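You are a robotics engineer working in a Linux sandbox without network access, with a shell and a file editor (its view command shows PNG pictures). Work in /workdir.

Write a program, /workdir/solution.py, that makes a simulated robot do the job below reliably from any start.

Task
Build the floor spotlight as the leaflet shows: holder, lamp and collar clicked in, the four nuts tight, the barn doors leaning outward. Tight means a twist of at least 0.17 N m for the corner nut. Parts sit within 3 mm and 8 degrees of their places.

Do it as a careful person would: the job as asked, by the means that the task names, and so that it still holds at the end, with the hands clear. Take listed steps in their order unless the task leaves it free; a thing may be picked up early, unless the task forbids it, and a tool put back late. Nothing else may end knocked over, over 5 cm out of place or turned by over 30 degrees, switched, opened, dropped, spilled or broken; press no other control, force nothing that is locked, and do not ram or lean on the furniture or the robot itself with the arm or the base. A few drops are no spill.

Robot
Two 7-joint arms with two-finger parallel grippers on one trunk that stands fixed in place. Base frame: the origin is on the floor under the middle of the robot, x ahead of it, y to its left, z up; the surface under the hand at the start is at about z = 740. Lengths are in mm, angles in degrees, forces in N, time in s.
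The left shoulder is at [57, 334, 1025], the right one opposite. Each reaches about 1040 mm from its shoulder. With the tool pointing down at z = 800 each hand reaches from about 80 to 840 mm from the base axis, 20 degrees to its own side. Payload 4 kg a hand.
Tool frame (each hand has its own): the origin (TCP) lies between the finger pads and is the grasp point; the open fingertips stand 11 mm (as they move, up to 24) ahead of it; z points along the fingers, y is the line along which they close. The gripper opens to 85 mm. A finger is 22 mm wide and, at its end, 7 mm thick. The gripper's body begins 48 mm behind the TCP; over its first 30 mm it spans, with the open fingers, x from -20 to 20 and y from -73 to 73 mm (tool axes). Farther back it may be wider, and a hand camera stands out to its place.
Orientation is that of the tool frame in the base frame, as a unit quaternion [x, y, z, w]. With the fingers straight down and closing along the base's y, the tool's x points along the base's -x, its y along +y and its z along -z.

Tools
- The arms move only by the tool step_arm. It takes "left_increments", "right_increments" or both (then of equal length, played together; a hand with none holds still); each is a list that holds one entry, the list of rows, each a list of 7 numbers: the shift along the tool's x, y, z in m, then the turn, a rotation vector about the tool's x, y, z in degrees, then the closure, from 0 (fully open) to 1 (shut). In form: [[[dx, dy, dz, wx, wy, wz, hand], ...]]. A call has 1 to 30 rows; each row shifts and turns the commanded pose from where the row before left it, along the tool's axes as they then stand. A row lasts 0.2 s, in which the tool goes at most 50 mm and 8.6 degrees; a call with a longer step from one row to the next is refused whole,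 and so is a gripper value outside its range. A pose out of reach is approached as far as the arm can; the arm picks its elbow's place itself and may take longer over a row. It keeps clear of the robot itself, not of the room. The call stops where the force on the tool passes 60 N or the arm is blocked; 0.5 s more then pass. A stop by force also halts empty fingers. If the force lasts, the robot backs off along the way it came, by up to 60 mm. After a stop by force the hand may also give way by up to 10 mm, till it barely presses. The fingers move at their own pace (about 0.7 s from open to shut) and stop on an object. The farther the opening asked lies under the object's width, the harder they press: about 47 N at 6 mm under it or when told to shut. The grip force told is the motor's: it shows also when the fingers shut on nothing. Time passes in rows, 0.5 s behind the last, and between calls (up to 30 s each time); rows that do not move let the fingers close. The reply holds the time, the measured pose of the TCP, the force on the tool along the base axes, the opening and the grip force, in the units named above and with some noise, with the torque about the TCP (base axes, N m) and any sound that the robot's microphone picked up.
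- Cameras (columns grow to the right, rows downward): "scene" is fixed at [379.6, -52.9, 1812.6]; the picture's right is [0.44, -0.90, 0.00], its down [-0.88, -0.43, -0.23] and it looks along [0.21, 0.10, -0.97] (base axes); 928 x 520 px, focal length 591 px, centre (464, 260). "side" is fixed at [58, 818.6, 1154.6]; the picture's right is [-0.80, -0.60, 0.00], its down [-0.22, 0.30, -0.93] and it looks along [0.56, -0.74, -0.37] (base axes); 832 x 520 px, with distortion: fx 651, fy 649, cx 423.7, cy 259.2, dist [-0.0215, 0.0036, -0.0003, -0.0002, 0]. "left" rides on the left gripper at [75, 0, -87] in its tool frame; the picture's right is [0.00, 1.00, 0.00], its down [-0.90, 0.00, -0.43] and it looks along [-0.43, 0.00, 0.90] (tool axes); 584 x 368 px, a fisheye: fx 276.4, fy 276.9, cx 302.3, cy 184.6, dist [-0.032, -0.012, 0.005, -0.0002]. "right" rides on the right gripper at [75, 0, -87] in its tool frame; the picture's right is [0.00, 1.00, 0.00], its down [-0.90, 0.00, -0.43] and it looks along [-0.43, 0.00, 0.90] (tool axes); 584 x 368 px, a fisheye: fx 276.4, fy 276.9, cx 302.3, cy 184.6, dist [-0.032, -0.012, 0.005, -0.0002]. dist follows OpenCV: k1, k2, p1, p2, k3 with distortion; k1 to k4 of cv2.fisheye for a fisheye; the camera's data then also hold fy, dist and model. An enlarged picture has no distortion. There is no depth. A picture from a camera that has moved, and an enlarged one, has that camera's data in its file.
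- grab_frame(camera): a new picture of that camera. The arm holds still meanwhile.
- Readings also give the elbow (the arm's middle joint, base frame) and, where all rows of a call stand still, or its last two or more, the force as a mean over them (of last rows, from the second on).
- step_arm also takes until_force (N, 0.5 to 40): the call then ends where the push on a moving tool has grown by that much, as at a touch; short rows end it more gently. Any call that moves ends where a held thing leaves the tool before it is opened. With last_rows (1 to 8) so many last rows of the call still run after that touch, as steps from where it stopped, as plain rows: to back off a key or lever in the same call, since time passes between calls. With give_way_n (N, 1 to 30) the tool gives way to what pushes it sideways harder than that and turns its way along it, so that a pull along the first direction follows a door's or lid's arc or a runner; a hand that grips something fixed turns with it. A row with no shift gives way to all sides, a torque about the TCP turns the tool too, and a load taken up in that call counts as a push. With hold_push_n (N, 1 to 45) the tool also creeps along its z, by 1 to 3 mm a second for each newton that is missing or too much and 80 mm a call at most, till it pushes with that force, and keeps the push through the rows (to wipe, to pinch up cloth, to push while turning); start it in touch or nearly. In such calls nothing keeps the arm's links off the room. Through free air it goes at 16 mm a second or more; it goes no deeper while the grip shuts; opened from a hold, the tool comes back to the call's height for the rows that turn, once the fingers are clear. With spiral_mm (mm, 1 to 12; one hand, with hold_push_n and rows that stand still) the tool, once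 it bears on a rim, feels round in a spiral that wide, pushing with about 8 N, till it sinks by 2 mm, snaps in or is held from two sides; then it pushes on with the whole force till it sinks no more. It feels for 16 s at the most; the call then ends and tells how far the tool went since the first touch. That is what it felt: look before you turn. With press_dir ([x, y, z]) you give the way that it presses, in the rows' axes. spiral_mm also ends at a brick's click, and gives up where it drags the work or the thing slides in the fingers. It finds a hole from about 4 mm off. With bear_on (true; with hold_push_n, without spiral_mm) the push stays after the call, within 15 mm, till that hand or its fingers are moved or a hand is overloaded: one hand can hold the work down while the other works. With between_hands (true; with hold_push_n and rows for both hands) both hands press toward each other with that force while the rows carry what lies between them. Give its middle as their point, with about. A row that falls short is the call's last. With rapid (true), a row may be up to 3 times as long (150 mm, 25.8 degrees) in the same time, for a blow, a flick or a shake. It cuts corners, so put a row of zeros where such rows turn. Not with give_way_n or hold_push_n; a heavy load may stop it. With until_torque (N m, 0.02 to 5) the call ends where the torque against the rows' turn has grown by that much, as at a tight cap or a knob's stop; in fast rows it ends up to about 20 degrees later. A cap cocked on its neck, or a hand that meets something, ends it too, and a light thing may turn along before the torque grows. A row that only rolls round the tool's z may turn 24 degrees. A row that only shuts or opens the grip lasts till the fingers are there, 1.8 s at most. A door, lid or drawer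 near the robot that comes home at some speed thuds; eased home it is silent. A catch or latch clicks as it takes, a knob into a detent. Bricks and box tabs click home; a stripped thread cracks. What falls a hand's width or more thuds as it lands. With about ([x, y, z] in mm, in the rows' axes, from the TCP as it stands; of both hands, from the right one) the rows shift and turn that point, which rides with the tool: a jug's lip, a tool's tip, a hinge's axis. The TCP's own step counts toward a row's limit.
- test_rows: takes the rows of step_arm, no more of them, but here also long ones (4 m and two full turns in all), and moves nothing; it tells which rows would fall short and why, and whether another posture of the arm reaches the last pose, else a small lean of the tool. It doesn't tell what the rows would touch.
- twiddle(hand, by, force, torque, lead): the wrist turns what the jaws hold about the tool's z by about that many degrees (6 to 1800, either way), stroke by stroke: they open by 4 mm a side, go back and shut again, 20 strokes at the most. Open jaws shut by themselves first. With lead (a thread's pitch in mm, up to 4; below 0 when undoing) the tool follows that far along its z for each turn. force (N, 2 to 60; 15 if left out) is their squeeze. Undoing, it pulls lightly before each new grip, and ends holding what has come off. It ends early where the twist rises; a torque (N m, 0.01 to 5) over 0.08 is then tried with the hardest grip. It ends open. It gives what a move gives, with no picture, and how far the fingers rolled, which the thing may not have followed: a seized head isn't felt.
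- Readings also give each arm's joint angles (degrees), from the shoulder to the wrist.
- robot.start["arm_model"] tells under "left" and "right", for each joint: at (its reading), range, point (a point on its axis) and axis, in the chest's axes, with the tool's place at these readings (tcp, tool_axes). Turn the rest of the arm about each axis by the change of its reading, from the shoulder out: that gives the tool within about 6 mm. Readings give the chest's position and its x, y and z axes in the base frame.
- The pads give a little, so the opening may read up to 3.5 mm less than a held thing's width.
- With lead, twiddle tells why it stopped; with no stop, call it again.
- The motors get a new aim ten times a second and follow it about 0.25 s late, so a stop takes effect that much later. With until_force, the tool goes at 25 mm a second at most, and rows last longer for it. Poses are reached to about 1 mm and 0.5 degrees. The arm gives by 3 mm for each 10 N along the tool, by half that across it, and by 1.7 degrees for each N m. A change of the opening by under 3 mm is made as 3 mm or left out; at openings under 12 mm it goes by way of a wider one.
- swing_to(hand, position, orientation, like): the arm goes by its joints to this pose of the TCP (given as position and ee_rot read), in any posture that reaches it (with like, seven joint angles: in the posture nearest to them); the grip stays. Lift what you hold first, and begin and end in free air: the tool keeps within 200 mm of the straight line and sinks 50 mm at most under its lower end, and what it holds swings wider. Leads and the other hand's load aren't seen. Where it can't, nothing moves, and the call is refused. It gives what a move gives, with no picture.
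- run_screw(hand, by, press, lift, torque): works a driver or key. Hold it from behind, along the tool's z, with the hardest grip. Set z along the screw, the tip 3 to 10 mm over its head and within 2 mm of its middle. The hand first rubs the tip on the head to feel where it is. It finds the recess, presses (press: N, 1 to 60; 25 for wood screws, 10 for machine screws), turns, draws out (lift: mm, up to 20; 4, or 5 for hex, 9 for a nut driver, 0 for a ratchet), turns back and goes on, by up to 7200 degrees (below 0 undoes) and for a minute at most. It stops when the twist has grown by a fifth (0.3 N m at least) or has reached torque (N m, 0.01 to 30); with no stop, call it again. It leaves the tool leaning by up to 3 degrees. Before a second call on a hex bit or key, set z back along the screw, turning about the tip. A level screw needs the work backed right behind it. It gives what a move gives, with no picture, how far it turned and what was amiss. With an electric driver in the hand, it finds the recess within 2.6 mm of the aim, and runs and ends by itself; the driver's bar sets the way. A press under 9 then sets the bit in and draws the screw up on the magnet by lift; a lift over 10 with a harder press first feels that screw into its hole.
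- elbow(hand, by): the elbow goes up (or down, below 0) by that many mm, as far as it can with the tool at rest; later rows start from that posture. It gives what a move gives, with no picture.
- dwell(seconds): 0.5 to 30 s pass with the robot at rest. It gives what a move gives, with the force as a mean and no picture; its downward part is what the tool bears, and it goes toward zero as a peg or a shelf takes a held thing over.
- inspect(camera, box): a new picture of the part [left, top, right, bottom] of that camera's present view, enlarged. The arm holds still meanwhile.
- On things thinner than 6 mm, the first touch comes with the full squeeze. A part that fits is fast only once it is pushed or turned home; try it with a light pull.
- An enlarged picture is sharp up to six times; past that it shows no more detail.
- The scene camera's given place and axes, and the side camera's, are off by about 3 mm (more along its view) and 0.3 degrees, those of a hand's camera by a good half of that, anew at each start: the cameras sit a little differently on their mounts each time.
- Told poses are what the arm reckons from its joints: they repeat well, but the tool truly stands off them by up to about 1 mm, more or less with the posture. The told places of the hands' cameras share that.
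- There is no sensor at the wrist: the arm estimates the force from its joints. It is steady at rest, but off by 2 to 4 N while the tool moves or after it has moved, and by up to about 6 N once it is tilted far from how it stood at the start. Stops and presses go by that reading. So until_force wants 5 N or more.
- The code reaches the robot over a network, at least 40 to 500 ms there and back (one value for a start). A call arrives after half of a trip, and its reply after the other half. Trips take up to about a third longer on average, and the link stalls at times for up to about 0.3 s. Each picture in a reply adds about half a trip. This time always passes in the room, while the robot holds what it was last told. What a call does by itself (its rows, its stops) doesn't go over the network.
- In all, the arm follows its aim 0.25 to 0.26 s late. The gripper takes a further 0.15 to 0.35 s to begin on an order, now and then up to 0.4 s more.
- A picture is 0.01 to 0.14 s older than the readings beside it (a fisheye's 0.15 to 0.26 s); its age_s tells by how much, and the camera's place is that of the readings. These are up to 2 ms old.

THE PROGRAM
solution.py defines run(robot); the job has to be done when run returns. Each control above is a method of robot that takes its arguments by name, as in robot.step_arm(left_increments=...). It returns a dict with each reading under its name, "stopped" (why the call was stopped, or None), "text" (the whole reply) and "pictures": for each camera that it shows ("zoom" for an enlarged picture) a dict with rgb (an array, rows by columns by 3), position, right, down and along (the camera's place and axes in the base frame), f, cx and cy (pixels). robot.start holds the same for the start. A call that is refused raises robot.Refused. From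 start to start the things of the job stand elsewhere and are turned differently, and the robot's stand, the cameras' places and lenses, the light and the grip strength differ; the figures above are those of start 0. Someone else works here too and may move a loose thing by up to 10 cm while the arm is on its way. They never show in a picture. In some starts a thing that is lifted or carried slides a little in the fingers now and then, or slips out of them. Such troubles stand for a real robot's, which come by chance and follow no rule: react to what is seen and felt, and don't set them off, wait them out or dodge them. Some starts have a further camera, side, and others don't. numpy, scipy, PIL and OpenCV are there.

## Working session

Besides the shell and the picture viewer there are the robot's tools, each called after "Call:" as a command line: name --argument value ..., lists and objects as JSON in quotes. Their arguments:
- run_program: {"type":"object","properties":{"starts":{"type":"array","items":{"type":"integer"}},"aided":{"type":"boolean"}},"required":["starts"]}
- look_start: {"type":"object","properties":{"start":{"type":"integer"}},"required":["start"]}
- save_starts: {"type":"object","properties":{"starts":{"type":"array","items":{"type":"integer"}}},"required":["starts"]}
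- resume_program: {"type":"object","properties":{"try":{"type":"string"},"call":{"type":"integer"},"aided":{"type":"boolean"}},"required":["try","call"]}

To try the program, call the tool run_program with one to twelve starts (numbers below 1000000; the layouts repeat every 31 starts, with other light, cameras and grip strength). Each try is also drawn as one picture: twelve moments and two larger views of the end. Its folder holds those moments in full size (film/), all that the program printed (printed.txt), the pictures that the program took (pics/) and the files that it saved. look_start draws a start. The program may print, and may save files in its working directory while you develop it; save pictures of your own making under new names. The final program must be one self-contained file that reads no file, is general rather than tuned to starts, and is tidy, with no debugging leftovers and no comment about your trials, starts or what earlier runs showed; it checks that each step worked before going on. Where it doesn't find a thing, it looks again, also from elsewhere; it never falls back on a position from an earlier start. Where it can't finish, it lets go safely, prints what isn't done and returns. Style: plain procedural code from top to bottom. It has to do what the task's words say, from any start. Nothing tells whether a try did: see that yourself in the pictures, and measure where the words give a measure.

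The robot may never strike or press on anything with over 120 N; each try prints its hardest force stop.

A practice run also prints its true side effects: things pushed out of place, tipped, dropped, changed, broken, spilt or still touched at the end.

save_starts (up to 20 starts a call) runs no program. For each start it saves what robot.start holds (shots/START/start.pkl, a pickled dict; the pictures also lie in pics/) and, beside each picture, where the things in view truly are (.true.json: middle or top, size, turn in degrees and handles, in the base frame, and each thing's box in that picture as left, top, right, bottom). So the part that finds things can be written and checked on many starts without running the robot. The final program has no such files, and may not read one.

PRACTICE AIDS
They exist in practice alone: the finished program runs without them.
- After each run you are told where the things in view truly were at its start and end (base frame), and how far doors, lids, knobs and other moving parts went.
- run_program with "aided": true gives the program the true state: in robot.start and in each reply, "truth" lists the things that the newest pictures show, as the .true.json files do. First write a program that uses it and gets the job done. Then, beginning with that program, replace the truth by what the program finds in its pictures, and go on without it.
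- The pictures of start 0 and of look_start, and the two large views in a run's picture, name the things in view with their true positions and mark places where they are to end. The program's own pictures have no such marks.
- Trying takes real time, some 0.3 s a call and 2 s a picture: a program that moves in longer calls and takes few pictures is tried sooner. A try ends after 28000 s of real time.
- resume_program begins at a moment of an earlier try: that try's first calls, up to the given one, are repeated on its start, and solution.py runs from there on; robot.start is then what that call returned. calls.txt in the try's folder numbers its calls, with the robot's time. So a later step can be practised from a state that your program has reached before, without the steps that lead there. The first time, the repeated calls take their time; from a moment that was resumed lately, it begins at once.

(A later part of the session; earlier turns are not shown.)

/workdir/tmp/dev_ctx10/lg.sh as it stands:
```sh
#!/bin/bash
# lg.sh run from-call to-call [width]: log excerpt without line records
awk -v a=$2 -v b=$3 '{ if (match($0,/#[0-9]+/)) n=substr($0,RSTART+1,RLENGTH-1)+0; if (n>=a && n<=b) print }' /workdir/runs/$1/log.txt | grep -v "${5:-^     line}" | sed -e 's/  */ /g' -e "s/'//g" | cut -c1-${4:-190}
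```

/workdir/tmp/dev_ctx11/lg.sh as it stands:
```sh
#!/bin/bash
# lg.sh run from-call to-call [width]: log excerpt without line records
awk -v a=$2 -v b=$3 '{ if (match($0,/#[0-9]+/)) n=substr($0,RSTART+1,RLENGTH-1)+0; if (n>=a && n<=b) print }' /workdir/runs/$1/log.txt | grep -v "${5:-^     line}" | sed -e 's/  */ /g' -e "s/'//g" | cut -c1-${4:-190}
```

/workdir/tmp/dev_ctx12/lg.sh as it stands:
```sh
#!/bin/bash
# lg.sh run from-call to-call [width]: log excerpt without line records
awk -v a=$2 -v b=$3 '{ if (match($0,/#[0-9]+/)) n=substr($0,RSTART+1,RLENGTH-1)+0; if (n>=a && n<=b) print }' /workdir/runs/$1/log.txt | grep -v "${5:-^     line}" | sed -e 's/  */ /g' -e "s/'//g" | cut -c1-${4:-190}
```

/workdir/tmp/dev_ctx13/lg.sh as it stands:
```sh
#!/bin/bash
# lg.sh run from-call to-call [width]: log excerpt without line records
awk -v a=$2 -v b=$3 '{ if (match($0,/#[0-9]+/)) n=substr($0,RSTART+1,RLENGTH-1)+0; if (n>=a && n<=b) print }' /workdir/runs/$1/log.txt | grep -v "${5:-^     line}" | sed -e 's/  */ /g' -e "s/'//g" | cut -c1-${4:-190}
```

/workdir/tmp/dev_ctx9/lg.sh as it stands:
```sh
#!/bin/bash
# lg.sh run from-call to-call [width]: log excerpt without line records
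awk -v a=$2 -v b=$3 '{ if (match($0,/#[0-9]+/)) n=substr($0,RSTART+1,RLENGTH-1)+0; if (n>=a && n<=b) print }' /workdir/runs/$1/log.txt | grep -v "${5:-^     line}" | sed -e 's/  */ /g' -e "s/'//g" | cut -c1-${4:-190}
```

```bash
cd /workdir && cat dev/p1_arm.py; cat dev/harness.py; cat tmp/ck.py tmp/a6.py tmp/g9.py tmp/x_h.py tmp/x_g.py
```

```text
import cv2
import numpy as np
from scipy import ndimage
from scipy.spatial import cKDTree
from scipy.spatial.transform import Rotation

TABLE = 740.0
HANDS = ("left", "right")
SIDE = {"left": 1, "right": -1}
UPPER_ARM, FOREARM, WRIST_TO_TCP = 420.8, 314.4, 309.5
X, Y, Z = np.eye(3)
CROSS = {"Y": np.cross(np.eye(3), Y), "Z": np.cross(np.eye(3), Z)}

state = {}


# ---------------------------------------------------------------- frames (4 x 4, mm and degrees)

def shift(x=0.0, y=0.0, z=0.0):
    frame = np.eye(4)
    frame[:3, 3] = x, y, z
    return frame


def turn(vector):
    frame = np.eye(4)
    frame[:3, :3] = cv2.Rodrigues(np.radians(np.asarray(vector, float)))[0]
    return frame


def turn_x(angle):
    return turn(X * angle)


def turn_y(angle):
    return turn(Y * angle)


def turn_z(angle):
    return turn(Z * angle)


def inv(frame):
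    return np.linalg.inv(frame)


def carry(frame, points):
    return np.asarray(points, float) @ frame[:3, :3].T + frame[:3, 3]


def norm(vector):
    return np.linalg.norm(vector, axis=-1)


def unit(vector):
    return vector / np.maximum(norm(vector), 1e-9)[..., None]


def turn_vector(frame):
    return Rotation.from_matrix(frame[:3, :3]).as_rotvec(degrees=True)


def angle_between(a, b):
    return float(np.degrees(np.arctan2(norm(np.cross(a, b)), np.dot(a, b))))


def turn_onto(a, b):
    """The shortest turn that takes direction a to direction b."""
    return turn(unit(np.cross(a, b)) * angle_between(a, b))


def placed(frame, position):
    frame = frame.copy()
    frame[:3, 3] = position
    return frame


def heading(vector):
    return float(np.degrees(np.arctan2(vector[1], vector[0])))


def wrap(angle):
    return (angle + 180) % 360 - 180


DOWN = turn_y(180)


# ---------------------------------------------------------------- the arms

def call(control, **arguments):
    reply = getattr(state["robot"], control)(**arguments)
    state["readings"].update(reply)
    heard = " ".join(row for row in reply["text"].split("\n") if row.startswith("heard"))
    state["clicks"] += heard.count("snap") - heard.count("pop")
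    return reply


def reading(hand, name):
    return np.array(state["readings"][hand + "_" + name], float)


def tool(hand):
    frame = shift(*reading(hand, "position"))
    frame[:3, :3] = Rotation.from_quat(reading(hand, "ee_rot")).as_matrix()
    return frame


def joints_for(hand, poses):
    """Swing and lift of the shoulder, bend of the elbow, and roll, pitch and spin of the wrist,
    with the elbow straight up. A wrist out of reach gives a bend of 0. The pitch is below 0 only where the roll would be too great."""
    wrist = poses[..., :3, 3] - WRIST_TO_TCP * poses[..., :3, 2] - state["shoulder"][hand]
    length = norm(wrist)
    swing = np.arctan2(wrist[..., 1], wrist[..., 0])
    bend = np.arccos(np.clip((length ** 2 - UPPER_ARM ** 2 - FOREARM ** 2) / (2 * UPPER_ARM * FOREARM), -1, 1))
    lift = np.arccos(wrist[..., 2] / length) - np.arctan2(FOREARM * np.sin(bend), UPPER_ARM + FOREARM * np.cos(bend))
    local = np.swapaxes(links("ZY", swing, lift + bend), -1, -2) @ poses[..., :3, :3]
    roll = np.arctan2(local[..., 1, 2], local[..., 0, 2])
    roll = roll - np.pi * np.sign(roll) * (np.abs(roll) > np.radians(125))
    pitch = np.arctan2(local[..., 0, 2] * np.cos(roll) + local[..., 1, 2] * np.sin(roll), local[..., 2, 2])
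    rest = np.swapaxes(links("ZY", roll, pitch), -1, -2) @ local
    return np.degrees(np.stack([swing, lift, bend, roll, pitch, np.arctan2(-rest[..., 1, 0], -rest[..., 0, 0])], -1))


def links(axes, *angles):
    """The rotation of a chain of joints about the named axes."""
    rotation = np.eye(3)
    for axis, angle in zip(axes, angles):
        cross, angle = CROSS[axis], np.asarray(angle)[..., None, None]
        rotation = rotation @ (np.eye(3) + np.sin(angle) * cross + (1 - np.cos(angle)) * (cross @ cross))
    return rotation


def pose_for(hand, joints):
    swing, lift, bend, roll, pitch, spin = np.radians(joints)
    upper, fore, pose = links("ZY", swing, lift), links("ZY", swing, lift + bend), np.eye(4)
    pose[:3, :3] = fore @ links("ZYZ", roll, pitch, spin + np.pi)
    return placed(pose, state["shoulder"][hand] + UPPER_ARM * upper[:, 2] + FOREARM * fore[:, 2] + WRIST_TO_TCP * pose[:3, 2])


def strain(hand, poses):
    """How awkward the poses are for the arm: 0 when easy, infinite when out of reach."""
    swing, lift, bend, roll, pitch, spin = np.moveaxis(joints_for(hand, poses), -1, 0)
    margins = np.stack([(swing * SIDE[hand] + 70) / 20, (lift - 3) / 15, (bend - 12) / 20, (138 - bend) / 22, (150 - np.abs(roll)) / 60,
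                        np.maximum(pitch / 25, 0.01), (113 - np.abs(pitch)) / 15, (166 - np.abs(spin)) / 75])
    return np.where((margins > 0).all(0), (np.clip(1 - margins, 0, None) ** 2).sum(0) + np.maximum(np.abs(spin) - 135, 0) / 10, np.inf)


def between(start, end, count):
    """Poses along the straight way from start to end, the start left out."""
    vector = turn_vector(inv(start) @ end)
    return [placed(start @ turn(vector * part), start[:3, 3] * (1 - part) + end[:3, 3] * part)
            for part in np.arange(1, count + 1) / count]


def rows_between(start, end, stride=46.0):
    return max(norm(end[:3, 3] - start[:3, 3]) / stride, norm(turn_vector(inv(start) @ end)) / 8)


def straight(start, end, stride=46.0):
    return between(start, end, int(rows_between(start, end, stride)) + 1)


def through(poses, stride):
    return [pose for start, end in zip(poses, poses[1:]) for pose in straight(start, end, stride)]


def rows_for(hand, path):
    steps = [inv(before) @ after for before, after in zip(path, path[1:])]
    return {hand + "_increments": [[np.r_[step[:3, 3] / 1000, turn_vector(step), state["closure"][hand]].tolist() for step in steps]]}


def can_follow(hand, poses):
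    """Whether the arm gets through the poses from the posture that it has."""
    return "every row is in reach" in call("test_rows", **rows_for(hand, [state["aim"][hand], *poses[::-1 - len(poses) // 30][::-1]]))["text"]


def follow(hand, poses, **options):
    """Plays the poses as rows, and keeps the pose that the arm aims at in step with its readings. Returns the last reply."""
    for first in range(0, len(poses), 26):
        path = [state["aim"][hand], *straight(state["aim"][hand], poses[first]), *poses[first + 1:first + 26]]
        reply = call("step_arm", **rows_for(hand, path), **options)
        miss, ended = norm(path[-1][:3, 3] - tool(hand)[:3, 3]), reply["stopped"] or "hold_push_n" in options
        state["aim"][hand] = tool(hand) if ended or miss > 1.8 else between(path[-1], tool(hand), 2)[0]
        if ended or miss > 15:
            break
    return reply


def line(hand, pose, stride=46.0, **options):
    return follow(hand, straight(state["aim"][hand], pose, stride), **options)


def set_grip(hand, width):
    state["closure"][hand] = float(np.clip(1 - width / 85, 0, 1))
    follow(hand, [state["aim"][hand]])
    return float(reading(hand, "grip_width"))


def swing(hand, pose):
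    like = np.insert(joints_for(hand, pose), 2, 0) * [-SIDE[hand], 1, 1, 1, SIDE[hand], 1, SIDE[hand]]
    reply = call("swing_to", hand=hand, position=pose[:3, 3].tolist(), like=like.tolist(),
                 orientation=Rotation.from_matrix(pose[:3, :3]).as_quat().tolist())
    state["aim"][hand] = tool(hand) if reply["stopped"] else pose


def elbow_for(hand, pose):
    return state["shoulder"][hand] + UPPER_ARM * links("ZY", *np.radians(joints_for(hand, pose)[:2]))[:, 2]


def raise_elbow(hand):
    """Brings the elbow back up, where the plans take it to be."""
    if reading(hand, "elbow")[2] < elbow_for(hand, tool(hand))[2] - 12:
        call("elbow", hand=hand, by=200)
        state["aim"][hand] = tool(hand)


def arc(hand, start, end):
    """Poses from start to end along which the joints turn evenly, the wrist unwinding from how it now stands."""
    first, last = joints_for(hand, start), joints_for(hand, end)
    actual = reading(hand, "joint angles")[4:] * (SIDE[hand], 1, SIDE[hand])
    first[3:] = actual + min((wrap(wrist - actual) for wrist in (first[3:], first[3:] * (1, -1, 1) + (180, 0, 180))), key=norm)
    fine = [pose_for(hand, joints) for joints in np.linspace(first, last, 25)]
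    lengths = np.cumsum([0] + [rows_between(a, b) for a, b in zip(fine, fine[1:])])
    parts = np.interp(np.linspace(0, lengths[-1], int(lengths[-1]) + 2), lengths, np.linspace(0, 1, 25))
    return [pose_for(hand, first + (last - first) * part) for part in parts[1:-1]] + [end]


# ======== development harness
import pickle, time, os, traceback, re
np.set_printoptions(precision=2, suppress=True, linewidth=220)
H = {"calls": 0, "t0": time.time(), "n": 0}
LOG = open("log.txt", "a", buffering=1)
def say(*a): print(*a, file=LOG)
def f3(v): return "[" + " ".join("%.1f" % x for x in np.ravel(v)) + "]"
_call = call
def call(control, **a):
    try: r = _call(control, **a)
    except state["robot"].Refused as e:
        say("  !! REFUSED", control, e); H["refused"] = H.get("refused", 0) + 1
        if H["refused"] > 2: raise KeyboardInterrupt
        raise
    H["calls"] += 1
    if r.get("truth"): H["truth"] = r["truth"]
    special = {k: v for k, v in a.items() if not k.endswith("increments") and k not in ("box", "press_dir")}
    if control == "step_arm": h = "left" if "left_increments" in a else "right"
    else: h = a.get("hand")
    if control == "test_rows":
        if "every row is in reach" not in r["text"]: say("  !! test_rows", r["text"][:500].replace("\n", " | "))
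        return r
    if control == "elbow" and H.get("raising"): say("   elbow", h, r[h + "_joint angles"])
    if control in ("twiddle", "swing_to") or control == "step_arm" and (special or r["stopped"]) or re.search("heard", r["text"]):
        text = " | ".join(l for l in r["text"].split("\n") if l.strip() and not re.match(r"(time|left_|right_|chest|truth|\w+ joints allow)", l))[:600]
        say("   #%d t%.0f" % (H["calls"], r["time"]), control, special, *( (f3(r[h + "_position"]), "F", f3(r[h + "_ft_force"]), "w", r[h + "_grip_width"]) if h else ()), text)
    return r
def overlay(thing, pose, picture, blockers, name):
    im = np.clip(picture["image"][..., ::-1] / 255, 0, 1) ** 0.7 * 255; im = np.ascontiguousarray(im.astype(np.uint8)); sh = SHAPES[thing["kind"]]
    for u in project(picture, carry(pose, sh["points"][visible_edges(sh, pose, picture, blockers, 500)])): cv2.circle(im, (int(u[0] * 16), int(u[1] * 16)), 10, (0, 0, 255), -1, cv2.LINE_AA, 4)
    return im
_locate = locate
def locate(thing, pictures, reach, play, *a, **k):
    t0 = time.time(); pose, score = _locate(thing, pictures, reach, play, *a, **k); H["n"] += 1
    m = middle_of(SHAPES[thing["kind"]]); name = "o%04d_%03d.jpg" % (H["calls"], H["n"])
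    say("   locate", thing["kind"], "%.2f" % score, "at", f3(carry(pose, m)), "moved", f3(carry(pose, m) - centre_of(thing)), f3(turn_vector(pose @ inv(thing["pose"]))), name, "%.1fs" % (time.time() - t0))
    near = [x for x in H.get("truth", []) if thing["kind"].split()[-1] in x["name"] and "centre" in x]
    if near and thing["kind"] != "chassis":
        x = min(near, key=lambda x: norm(x["centre"] - carry(pose, m))); say("        truth off", f3(x["centre"] - carry(pose, m)), "tilt", x.get("tilt"), "mine %.0f" % angle_between(pose[:3, 2], Z), "yaw", x.get("yaw"), "mine %.0f" % heading(pose[:3, 0]))
    cv2.imwrite(name, np.hstack([overlay(thing, pose, picture, blockers_of(thing), name) for picture in pictures]), [1, 85])
    return pose, score
def describe(way):
    t = way["pose"] @ way["grip"]["frame"] if "pose" in way else np.eye(4)
    return "%s lean%.0f w%.0f gap%.0f gc%.1f" % (way["hand"], angle_between(t[:3, 2], -Z), way["grip"]["width"], way.get("gap", 0), way["grip"].get("cost", 0))
_plan_for = plan_for
def plan_for(*a, **k):
    t0 = time.time(); plan, thing = _plan_for(*a, **k)
    say("  plan %.1f" % plan["cost"], *[key + ":" + describe(plan[key]) for key in ("first", "last", "down") if key in plan], "taken w%.0f" % plan["taken"]["width"] if "taken" in plan else "slide " + f3(plan["slide"]) if "slide" in plan else "", "%.1fs" % (time.time() - t0))
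    return plan, thing
_hazard = hazard
def hazard(*a):
    H.setdefault("haz", []).append(_hazard(*a)); return H["haz"][-1]
_travel = travel
def travel(hand, goal, *a, **k):
    H["haz"] = []; t0 = state["readings"]["time"]; _travel(hand, goal, *a, **k); t = tool(hand)
    say("   travel", hand, f3(goal[:3, 3]), "ways", len(H["haz"]), "lack %.0f" % min(H["haz"]), "err", f3(t[:3, 3] - goal[:3, 3]), f3(turn_vector(t @ inv(goal))), "q", reading(hand, "joint angles").round().astype(int), "%.0fs" % (state["readings"]["time"] - t0))
_raise_elbow = raise_elbow
def raise_elbow(hand):
    H["raising"] = 1; _raise_elbow(hand); H["raising"] = 0
_set_grip = set_grip
def set_grip(hand, width):
    w = _set_grip(hand, width)
    if width == 0: say("   shut", hand, w, "F", f3(reading(hand, "ft_force")))
    return w
_line = line
def line(hand, pose, *a, **k):
    r = _line(hand, pose, *a, **k); t = tool(hand)
    say("     line", hand, "err", f3(t[:3, 3] - pose[:3, 3]), f3(turn_vector(t @ inv(pose)))); return r
def traced(name):
    f = globals()[name]
    def g(*a, **k):
        say("  >", name, "#%d t%.0f real%.0f" % (H["calls"], state.get("readings", {}).get("time", 0), time.time() - H["t0"]))
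        try: return f(*a, **k)
        except Trouble as e: say("  !!", name, e); raise
    globals()[name] = g
for name in TRACED:
    if name in globals(): traced(name)
_advance = advance
def advance(step, *a, **k):
    pickle.dump({k: v for k, v in state.items() if k not in ("robot", "grips")}, open("ck%04d.pkl" % H["calls"], "wb"))
    n = [s is step for s in state["steps"]].index(True); say("STEP", n, step["kind"], "#%d" % H["calls"])
    if STOP is not None and n >= STOP or state["troubles"] > globals().get("MOST", 9) or time.time() - H["t0"] > globals().get("LIMIT", 9e9): raise KeyboardInterrupt
    return _advance(step, *a, **k)
_begin = begin
def begin(robot):
    if RESUME:
        state.update(pickle.load(open(RESUME, "rb")), robot=robot, grips={}); H["calls"] = int(RESUME[-8:-4])
        state["readings"].update(robot.start)
        if "steps" not in state:
            for t in state["things"]:
                if "seat" not in t: t["survey"] = 1
            state.update(clicks=2, troubles=0, steps=[{**step, "clicks": sum(bool(o["push"]) for o in STEPS[:i + 1]) * bool(step["push"]), "done": i < 9} for i, step in enumerate(STEPS)])
        for mine, step in zip(state["steps"], STEPS): mine.update(step)
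        state.setdefault("look at", []); state.setdefault("astray", False); state.setdefault("haunts", []); state.setdefault("failed", [])
        if state["hold"]: state["hold"].setdefault("came from", tool(state["hold"]["hand"])[:3, 3])
    else: _begin(robot)
    only = globals().get("ONLY", {}).get(int(os.getcwd().split("start")[-1]))
    if only:
        for i, s in enumerate(state["steps"]):
            s["done"] = s["done"] or i not in only
            if s["push"]: s["clicks"] = 0 if s["done"] and "part" not in s else state["clicks"] + sum(bool(o["push"]) and not o["done"] for o in state["steps"][:i + 1])
_run = run
def run(robot):
    try: _run(robot)
    except KeyboardInterrupt: pass
    except Exception: traceback.print_exc(file=LOG); print(traceback.format_exc()[-500:])
    print("calls", H["calls"], "sim %.0f" % state["readings"]["time"], "real %.0f" % (time.time() - H["t0"]), "cpu %.0f" % time.process_time(), "steps", sum(s["done"] for s in state["steps"]))
import glob,sys,pickle,time
for f in sorted(glob.glob('/workdir/dev/p[1-9]_*.py')): exec(open(f).read())
np.set_printoptions(precision=1,suppress=True,linewidth=200)
def load(run,n):
    state.update(pickle.load(open('/workdir/runs/%s/ck%04d.pkl'%(run,n),'rb'))); state.setdefault('grips',{}); state.setdefault('failed',[]); state.setdefault('slid',[]); state.setdefault('haunts',[])
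    import re; m=re.findall(r'^STEP (\d+) .* #%d$'%n,open('/workdir/runs/%s/log.txt'%run).read(),re.M)
    return state['steps'][int(m[-1])] if m else next(s for s in state['steps'] if not s['done'])
exec(open('/workdir/tmp/ck.py').read())
for n in (201,235,269):
    step=load('046_start324',n); th=loose('lamp')[0]; k='lamp'
    print(centre_of(th), heading(th['pose'][:3,2]), angle_between(th['pose'][:3,2],Z))
    F=ways_to_hold(k,th['pose']@likes(k),grips_of(k),[th],40); L=ways_to_seat(step,grips_of(k),[th]); E={(w['hand'],w['index']):w for w in L}
    print(sorted([(round(price(w)+price(E[key]),1),round(w['cost'],1),round(E[key]['cost'],1),round(w['grip']['cost'],1),key) for w in F if (key:=(w['hand'],w['index'])) in E])[:4])
    print([(round(price(w),1),w['hand'],w['index']) for w in varied(L,24)])
exec(open('/workdir/tmp/ck.py').read())
def describe(way):
    t = way["pose"] @ way["grip"]["frame"] if "pose" in way else np.eye(4)
    return "%s L%.0f w%.0f g%.0f gc%.1f" % (way["hand"][0], angle_between(t[:3, 2], -Z), way["grip"]["width"], way.get("gap", 0), way["grip"].get("cost", 0))
for a in sys.argv[1:]:
    r,n=a.split(':'); step=load(r.replace('/','_start'),int(n)); t0=time.time(); plan,thing=plan_for(step)
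    print(a,"%.1f" % plan["cost"], *[key + ":" + describe(plan[key]) for key in ("first", "last", "down") if key in plan], "taken w%.0f" % plan["taken"]["width"] if "taken" in plan else plan.get('slide',''), "%.1fs" % (time.time() - t0))
g=grips_of('leaf'); print(len(g),sum(x['width']>36 for x in g),sorted({round(x['width']) for x in g}))
LIMIT=5400
MOST=12
START=int(os.getcwd().split("start")[-1])
if START==277: ONLY={277:[0,1]}
_begin2=begin
def begin(robot):
    _begin2(robot)
    if START%2:
        for s in state["steps"]:
            if s["kind"] not in FLAT: s["missed"]=3
LIMIT=5400
MOST=12
```

```bash
cd /workdir && cp -r dev tmp/dev_ctx14 && export OMP_NUM_THREADS=1 OPENBLAS_NUM_THREADS=1 && cat tmp/ed.py && cat tmp/a7.py && time python3 tmp/a6.py && dev/lg.sh 046_start324 190 275 170 "line|locate|travel|truth"
```

```text
def edit(p, *pairs):
    p='/workdir/dev/'+p; s=open(p).read()
    for a,b in pairs:
        assert s.count(a)==1,(p,a,s.count(a))
        s=s.replace(a,b)
    open(p,'w').write(s)
def swap(p, start, end, new):
    p='/workdir/dev/'+p; s=open(p).read(); i=s.index(start); j=s.index(end,i+1) if end else len(s); open(p,'w').write(s[:i]+new+s[j:])
__name__='x'
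exec(open('/workdir/tmp/g1.py').read())
for i in range(31):
    setup(i); c=state['chassis']['pose'][:2,3]
    print(i,c.round(),' '.join('(%d,%d in%d d%d c%.1f)'%(*s[:2],cv2.pointPolygonTest(state['table'],tuple(s[:2]),True),norm(s[:2]-c),e) for s,e in meeting_spots()[::2]))
[501.2 497.8 747.1] -90.05340074320944 89.87218887222814
[(np.float64(18.9), np.float64(2.2), np.float64(1.0), np.float64(7.8), ('right', 422)), (np.float64(44.6), np.float64(4.0), np.float64(3.9), np.float64(18.3), ('left', 450))]
[(np.float64(1.3), 'left', 1), (np.float64(1.3), 'right', 1), (np.float64(1.3), 'left', 237), (np.float64(1.3), 'right', 237), (np.float64(2.5), 'right', 84), (np.float64(2.5), 'right', 320), (np.float64(2.5), 'left', 84), (np.float64(2.6), 'left', 320), (np.float64(2.8), 'right', 11), (np.float64(2.8), 'left', 247), (np.float64(2.8), 'right', 247), (np.float64(2.9), 'left', 11), (np.float64(3.9), 'left', 12), (np.float64(3.9), 'right', 248), (np.float64(4.0), 'right', 12), (np.float64(4.0), 'left', 248), (np.float64(8.7), 'left', 440), (np.float64(8.7), 'right', 204), (np.float64(8.7), 'right', 440), (np.float64(8.8), 'left', 422), (np.float64(8.8), 'right', 422), (np.float64(8.8), 'right', 186), (np.float64(8.9), 'left', 204), (np.float64(9.1), 'left', 186)]
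[500.8 497.3 747.4] -90.42734632497076 90.0
[(np.float64(18.9), np.float64(2.3), np.float64(1.0), np.float64(7.8), ('right', 422)), (np.float64(44.7), np.float64(4.1), np.float64(3.9), np.float64(18.3), ('left', 450))]
[(np.float64(1.3), 'left', 1), (np.float64(1.3), 'right', 1), (np.float64(1.3), 'left', 237), (np.float64(1.3), 'right', 237), (np.float64(2.5), 'right', 84), (np.float64(2.5), 'right', 320), (np.float64(2.5), 'left', 84), (np.float64(2.6), 'left', 320), (np.float64(2.8), 'right', 11), (np.float64(2.8), 'left', 247), (np.float64(2.8), 'right', 247), (np.float64(2.9), 'left', 11), (np.float64(3.9), 'left', 12), (np.float64(3.9), 'right', 248), (np.float64(4.0), 'right', 12), (np.float64(4.0), 'left', 248), (np.float64(8.7), 'left', 440), (np.float64(8.7), 'right', 204), (np.float64(8.7), 'right', 440), (np.float64(8.8), 'left', 422), (np.float64(8.8), 'right', 422), (np.float64(8.8), 'right', 186), (np.float64(8.9), 'left', 204), (np.float64(9.1), 'left', 186)]
[500.2 497.3 747.1] -90.3037119017081 89.79555020574884
[(np.float64(18.8), np.float64(2.2), np.float64(1.0), np.float64(7.8), ('right', 422)), (np.float64(44.6), np.float64(4.0), np.float64(3.9), np.float64(18.3), ('left', 450))]
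[(np.float64(1.3), 'left', 1), (np.float64(1.3), 'right', 1), (np.float64(1.3), 'left', 237), (np.float64(1.3), 'right', 237), (np.float64(2.5), 'right', 84), (np.float64(2.5), 'right', 320), (np.float64(2.5), 'left', 84), (np.float64(2.6), 'left', 320), (np.float64(2.8), 'right', 11), (np.float64(2.8), 'left', 247), (np.float64(2.8), 'right', 247), (np.float64(2.9), 'left', 11), (np.float64(3.9), 'left', 12), (np.float64(3.9), 'right', 248), (np.float64(4.0), 'right', 12), (np.float64(4.0), 'left', 248), (np.float64(8.7), 'left', 440), (np.float64(8.7), 'right', 204), (np.float64(8.7), 'right', 440), (np.float64(8.8), 'left', 422), (np.float64(8.8), 'right', 422), (np.float64(8.8), 'right', 186), (np.float64(8.9), 'left', 204), (np.float64(9.1), 'left', 186)]
STEP 2 lamp #196
 plan 8.5 first:left lean0 w15 gap25 gc0.4 down:left lean0 w15 gap25 gc0.4 3.1s
 travel left [501.1 493.8 864.6] ways 1 lack 0 err [-0.3 -0.6 0.0] [0.1 0.2 0.1] q [ -9 34 18 97 -12 51 -58] 4s
 > refine #199 t278 real319
 locate lamp 0.70 at [501.2 497.8 747.1] moved [0.2 -0.4 -0.0] [-0.1 -0.0 0.2] o0201_030.jpg 0.1s
STEP 2 lamp #201
 plan 5.5 first:left lean0 w15 gap25 gc0.4 down:left lean0 w15 gap25 gc0.4 3.3s
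 > pick_up #201 t280 real325
 travel left [501.2 493.4 794.5] ways 1 lack 0 err [0.5 0.3 -0.6] [-0.2 0.1 -0.3] q [-11 41 15 101 -16 41 -55] 1s
 locate lamp 0.76 at [501.1 498.1 747.2] moved [-0.1 0.3 0.1] [0.1 -0.0 0.0] o0206_031.jpg 0.0s
 line left err [0.5 0.2 -0.4] [-0.3 0.2 -0.3]
 #208 t290 step_arm {until_force: 8} [501.3 493.9 764.2] F [0.9 1.3 -0.1] w 22.7 
 line left err [0.2 0.3 0.5] [-0.0 -0.3 0.1]
 shut left 14.7 F [0.2 -0.5 0.0]
 line left err [0.1 -0.4 0.3] [0.1 0.0 0.0]
 locate lamp 0.62 at [501.0 497.8 787.3] moved [-0.3 0.1 -0.3] [0.4 -0.0 0.6] o0212_032.jpg 0.0s
STEP 2 lamp #212
 plan 5.4 first:left lean180 w15 gap0 gc0.4 down:left lean1 w15 gap25 gc0.4 1.6s
 > set_down #212 t294 real340
 travel left [500.0 494.2 807.1] ways 1 lack 0 err [0.1 0.0 0.2] [-0.0 -0.0 0.1] q [-11 39 16 101 -15 42 -55] 3s
 #215 t300 step_arm {until_force: 6} [500.2 493.3 764.4] F [-1.7 1.5 -1.3] w 14.7 stopped in row 10 (left hand): the force on the tool changed by as much as was asked; th
 line left err [0.2 -0.9 3.3] [0.0 0.1 0.1]
 line left err [-0.3 0.2 0.5] [0.1 -0.1 0.0]
STEP 2 lamp #217
 > make_sure #217 t303 real349
 > study #217 t303 real349
 travel left [456.1 528.3 922.0] ways 1 lack 0 err [-0.2 0.8 -0.3] [0.0 -0.3 -0.0] q [-48 23 -13 106 -16 46 27] 4s
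 travel left [534.9 511.9 926.1] ways 1 lack 0 err [0.3 -0.1 0.2] [-0.1 0.1 0.3] q [-23 42 -3 69 2 82 -2] 2s
 travel left [487.3 447.0 922.0] ways 1 lack 0 err [-0.2 0.4 -0.3] [0.3 -0.3 0.1] q [ -1 22 4 107 21 47 -31] 2s
STEP 2 lamp #230
 plan 8.5 first:left lean0 w15 gap25 gc0.4 down:left lean0 w15 gap25 gc0.4 3.6s
 travel left [500.7 492.7 864.8] ways 1 lack 0 err [-0.0 -0.0 -0.5] [-0.1 0.1 0.1] q [-12 33 13 97 -9 50 -61] 3s
 > refine #233 t327 real373
 locate lamp 0.70 at [500.8 497.3 747.1] moved [0.1 0.1 -0.3] [-0.0 0.0 -0.0] o0235_033.jpg 0.0s
STEP 2 lamp #235
 plan 5.5 first:left lean0 w15 gap25 gc0.4 down:left lean0 w15 gap25 gc0.4 4.7s
 > pick_up #235 t328 real379
 travel left [500.8 492.8 794.8] ways 1 lack 0 err [-0.8 -0.4 0.2] [0.0 0.2 0.1] q [-13 40 11 101 -11 40 -60] 1s
 locate lamp 0.77 at [500.6 497.2 747.5] moved [-0.2 -0.1 0.0] [0.1 -0.0 0.0] o0240_034.jpg 0.0s
 line left err [-0.1 -0.1 -0.0] [-0.1 0.1 -0.0]
 #242 t338 step_arm {until_force: 8} [501.1 492.5 764.2] F [0.3 -0.2 0.4] w 22.4 
 line left err [0.6 -0.2 0.5] [0.1 0.1 0.1]
 shut left 14.7 F [-0.5 0.2 -1.2]
 line left err [-0.3 -0.4 -0.7] [-0.0 -0.0 0.0]
 locate lamp 0.62 at [500.5 497.4 786.6] moved [0.0 0.4 0.2] [0.5 0.0 0.1] o0246_035.jpg 0.1s
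STEP 2 lamp #246
 plan 5.4 first:left lean180 w15 gap0 gc0.4 down:left lean1 w15 gap25 gc0.4 3.0s
 > set_down #246 t343 real395
 travel left [499.8 493.3 807.3] ways 1 lack 0 err [0.2 0.1 0.1] [0.0 0.2 -0.3] q [-13 39 11 100 -11 42 -59] 3s
 #249 t349 step_arm {until_force: 6} [500.0 492.6 764.4] F [0.9 0.7 0.9] w 14.7 stopped in row 10 (left hand): the force on the tool changed by as much as was asked; the 
 line left err [0.2 -0.7 3.1] [0.0 0.2 -0.3]
 line left err [0.2 0.2 0.0] [-0.0 -0.2 -0.1]
STEP 2 lamp #251
 > make_sure #251 t351 real404
 > study #251 t351 real404
 travel left [456.1 528.3 922.0] ways 1 lack 0 err [-0.8 -0.3 -0.2] [0.3 -0.2 0.1] q [-51 24 -18 106 -12 46 24] 4s
 travel left [534.9 511.9 926.1] ways 1 lack 0 err [-0.3 0.0 -0.5] [-0.2 0.2 -0.2] q [-25 42 -8 69 5 82 -3] 2s
 travel left [487.3 447.0 922.0] ways 1 lack 0 err [0.1 0.5 0.4] [0.0 -0.1 0.2] q [ -5 22 -1 106 22 48 -33] 2s
STEP 2 lamp #264
 plan 8.5 first:left lean0 w15 gap25 gc0.4 down:left lean0 w15 gap25 gc0.4 3.2s
 travel left [500.3 493.0 864.7] ways 1 lack 0 err [0.3 0.4 0.1] [0.2 -0.0 -0.0] q [-15 33 8 97 -6 50 -64] 3s
 > refine #267 t376 real431
 locate lamp 0.73 at [500.2 497.3 747.1] moved [-0.0 -0.2 -0.3] [-0.2 -0.0 -0.0] o0269_036.jpg 0.0s
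STEP 2 lamp #269
 plan 5.5 first:left lean0 w15 gap25 gc0.4 down:left lean0 w15 gap25 gc0.4 3.6s
 > pick_up #269 t377 real436
 travel left [500.2 493.0 794.5] ways 1 lack 0 err [-0.7 -0.1 -0.6] [-0.3 -0.0 -0.1] q [-16 40 7 101 -8 40 -62] 1s
 locate lamp 0.76 at [499.9 497.3 747.2] moved [-0.3 0.0 0.1] [0.1 -0.0 -0.0] o0274_037.jpg 0.0s
 line left err [0.0 -0.4 0.9] [0.2 -0.1 0.0]
real	0m4.689s
user	0m4.638s
sys	0m0.024s
```

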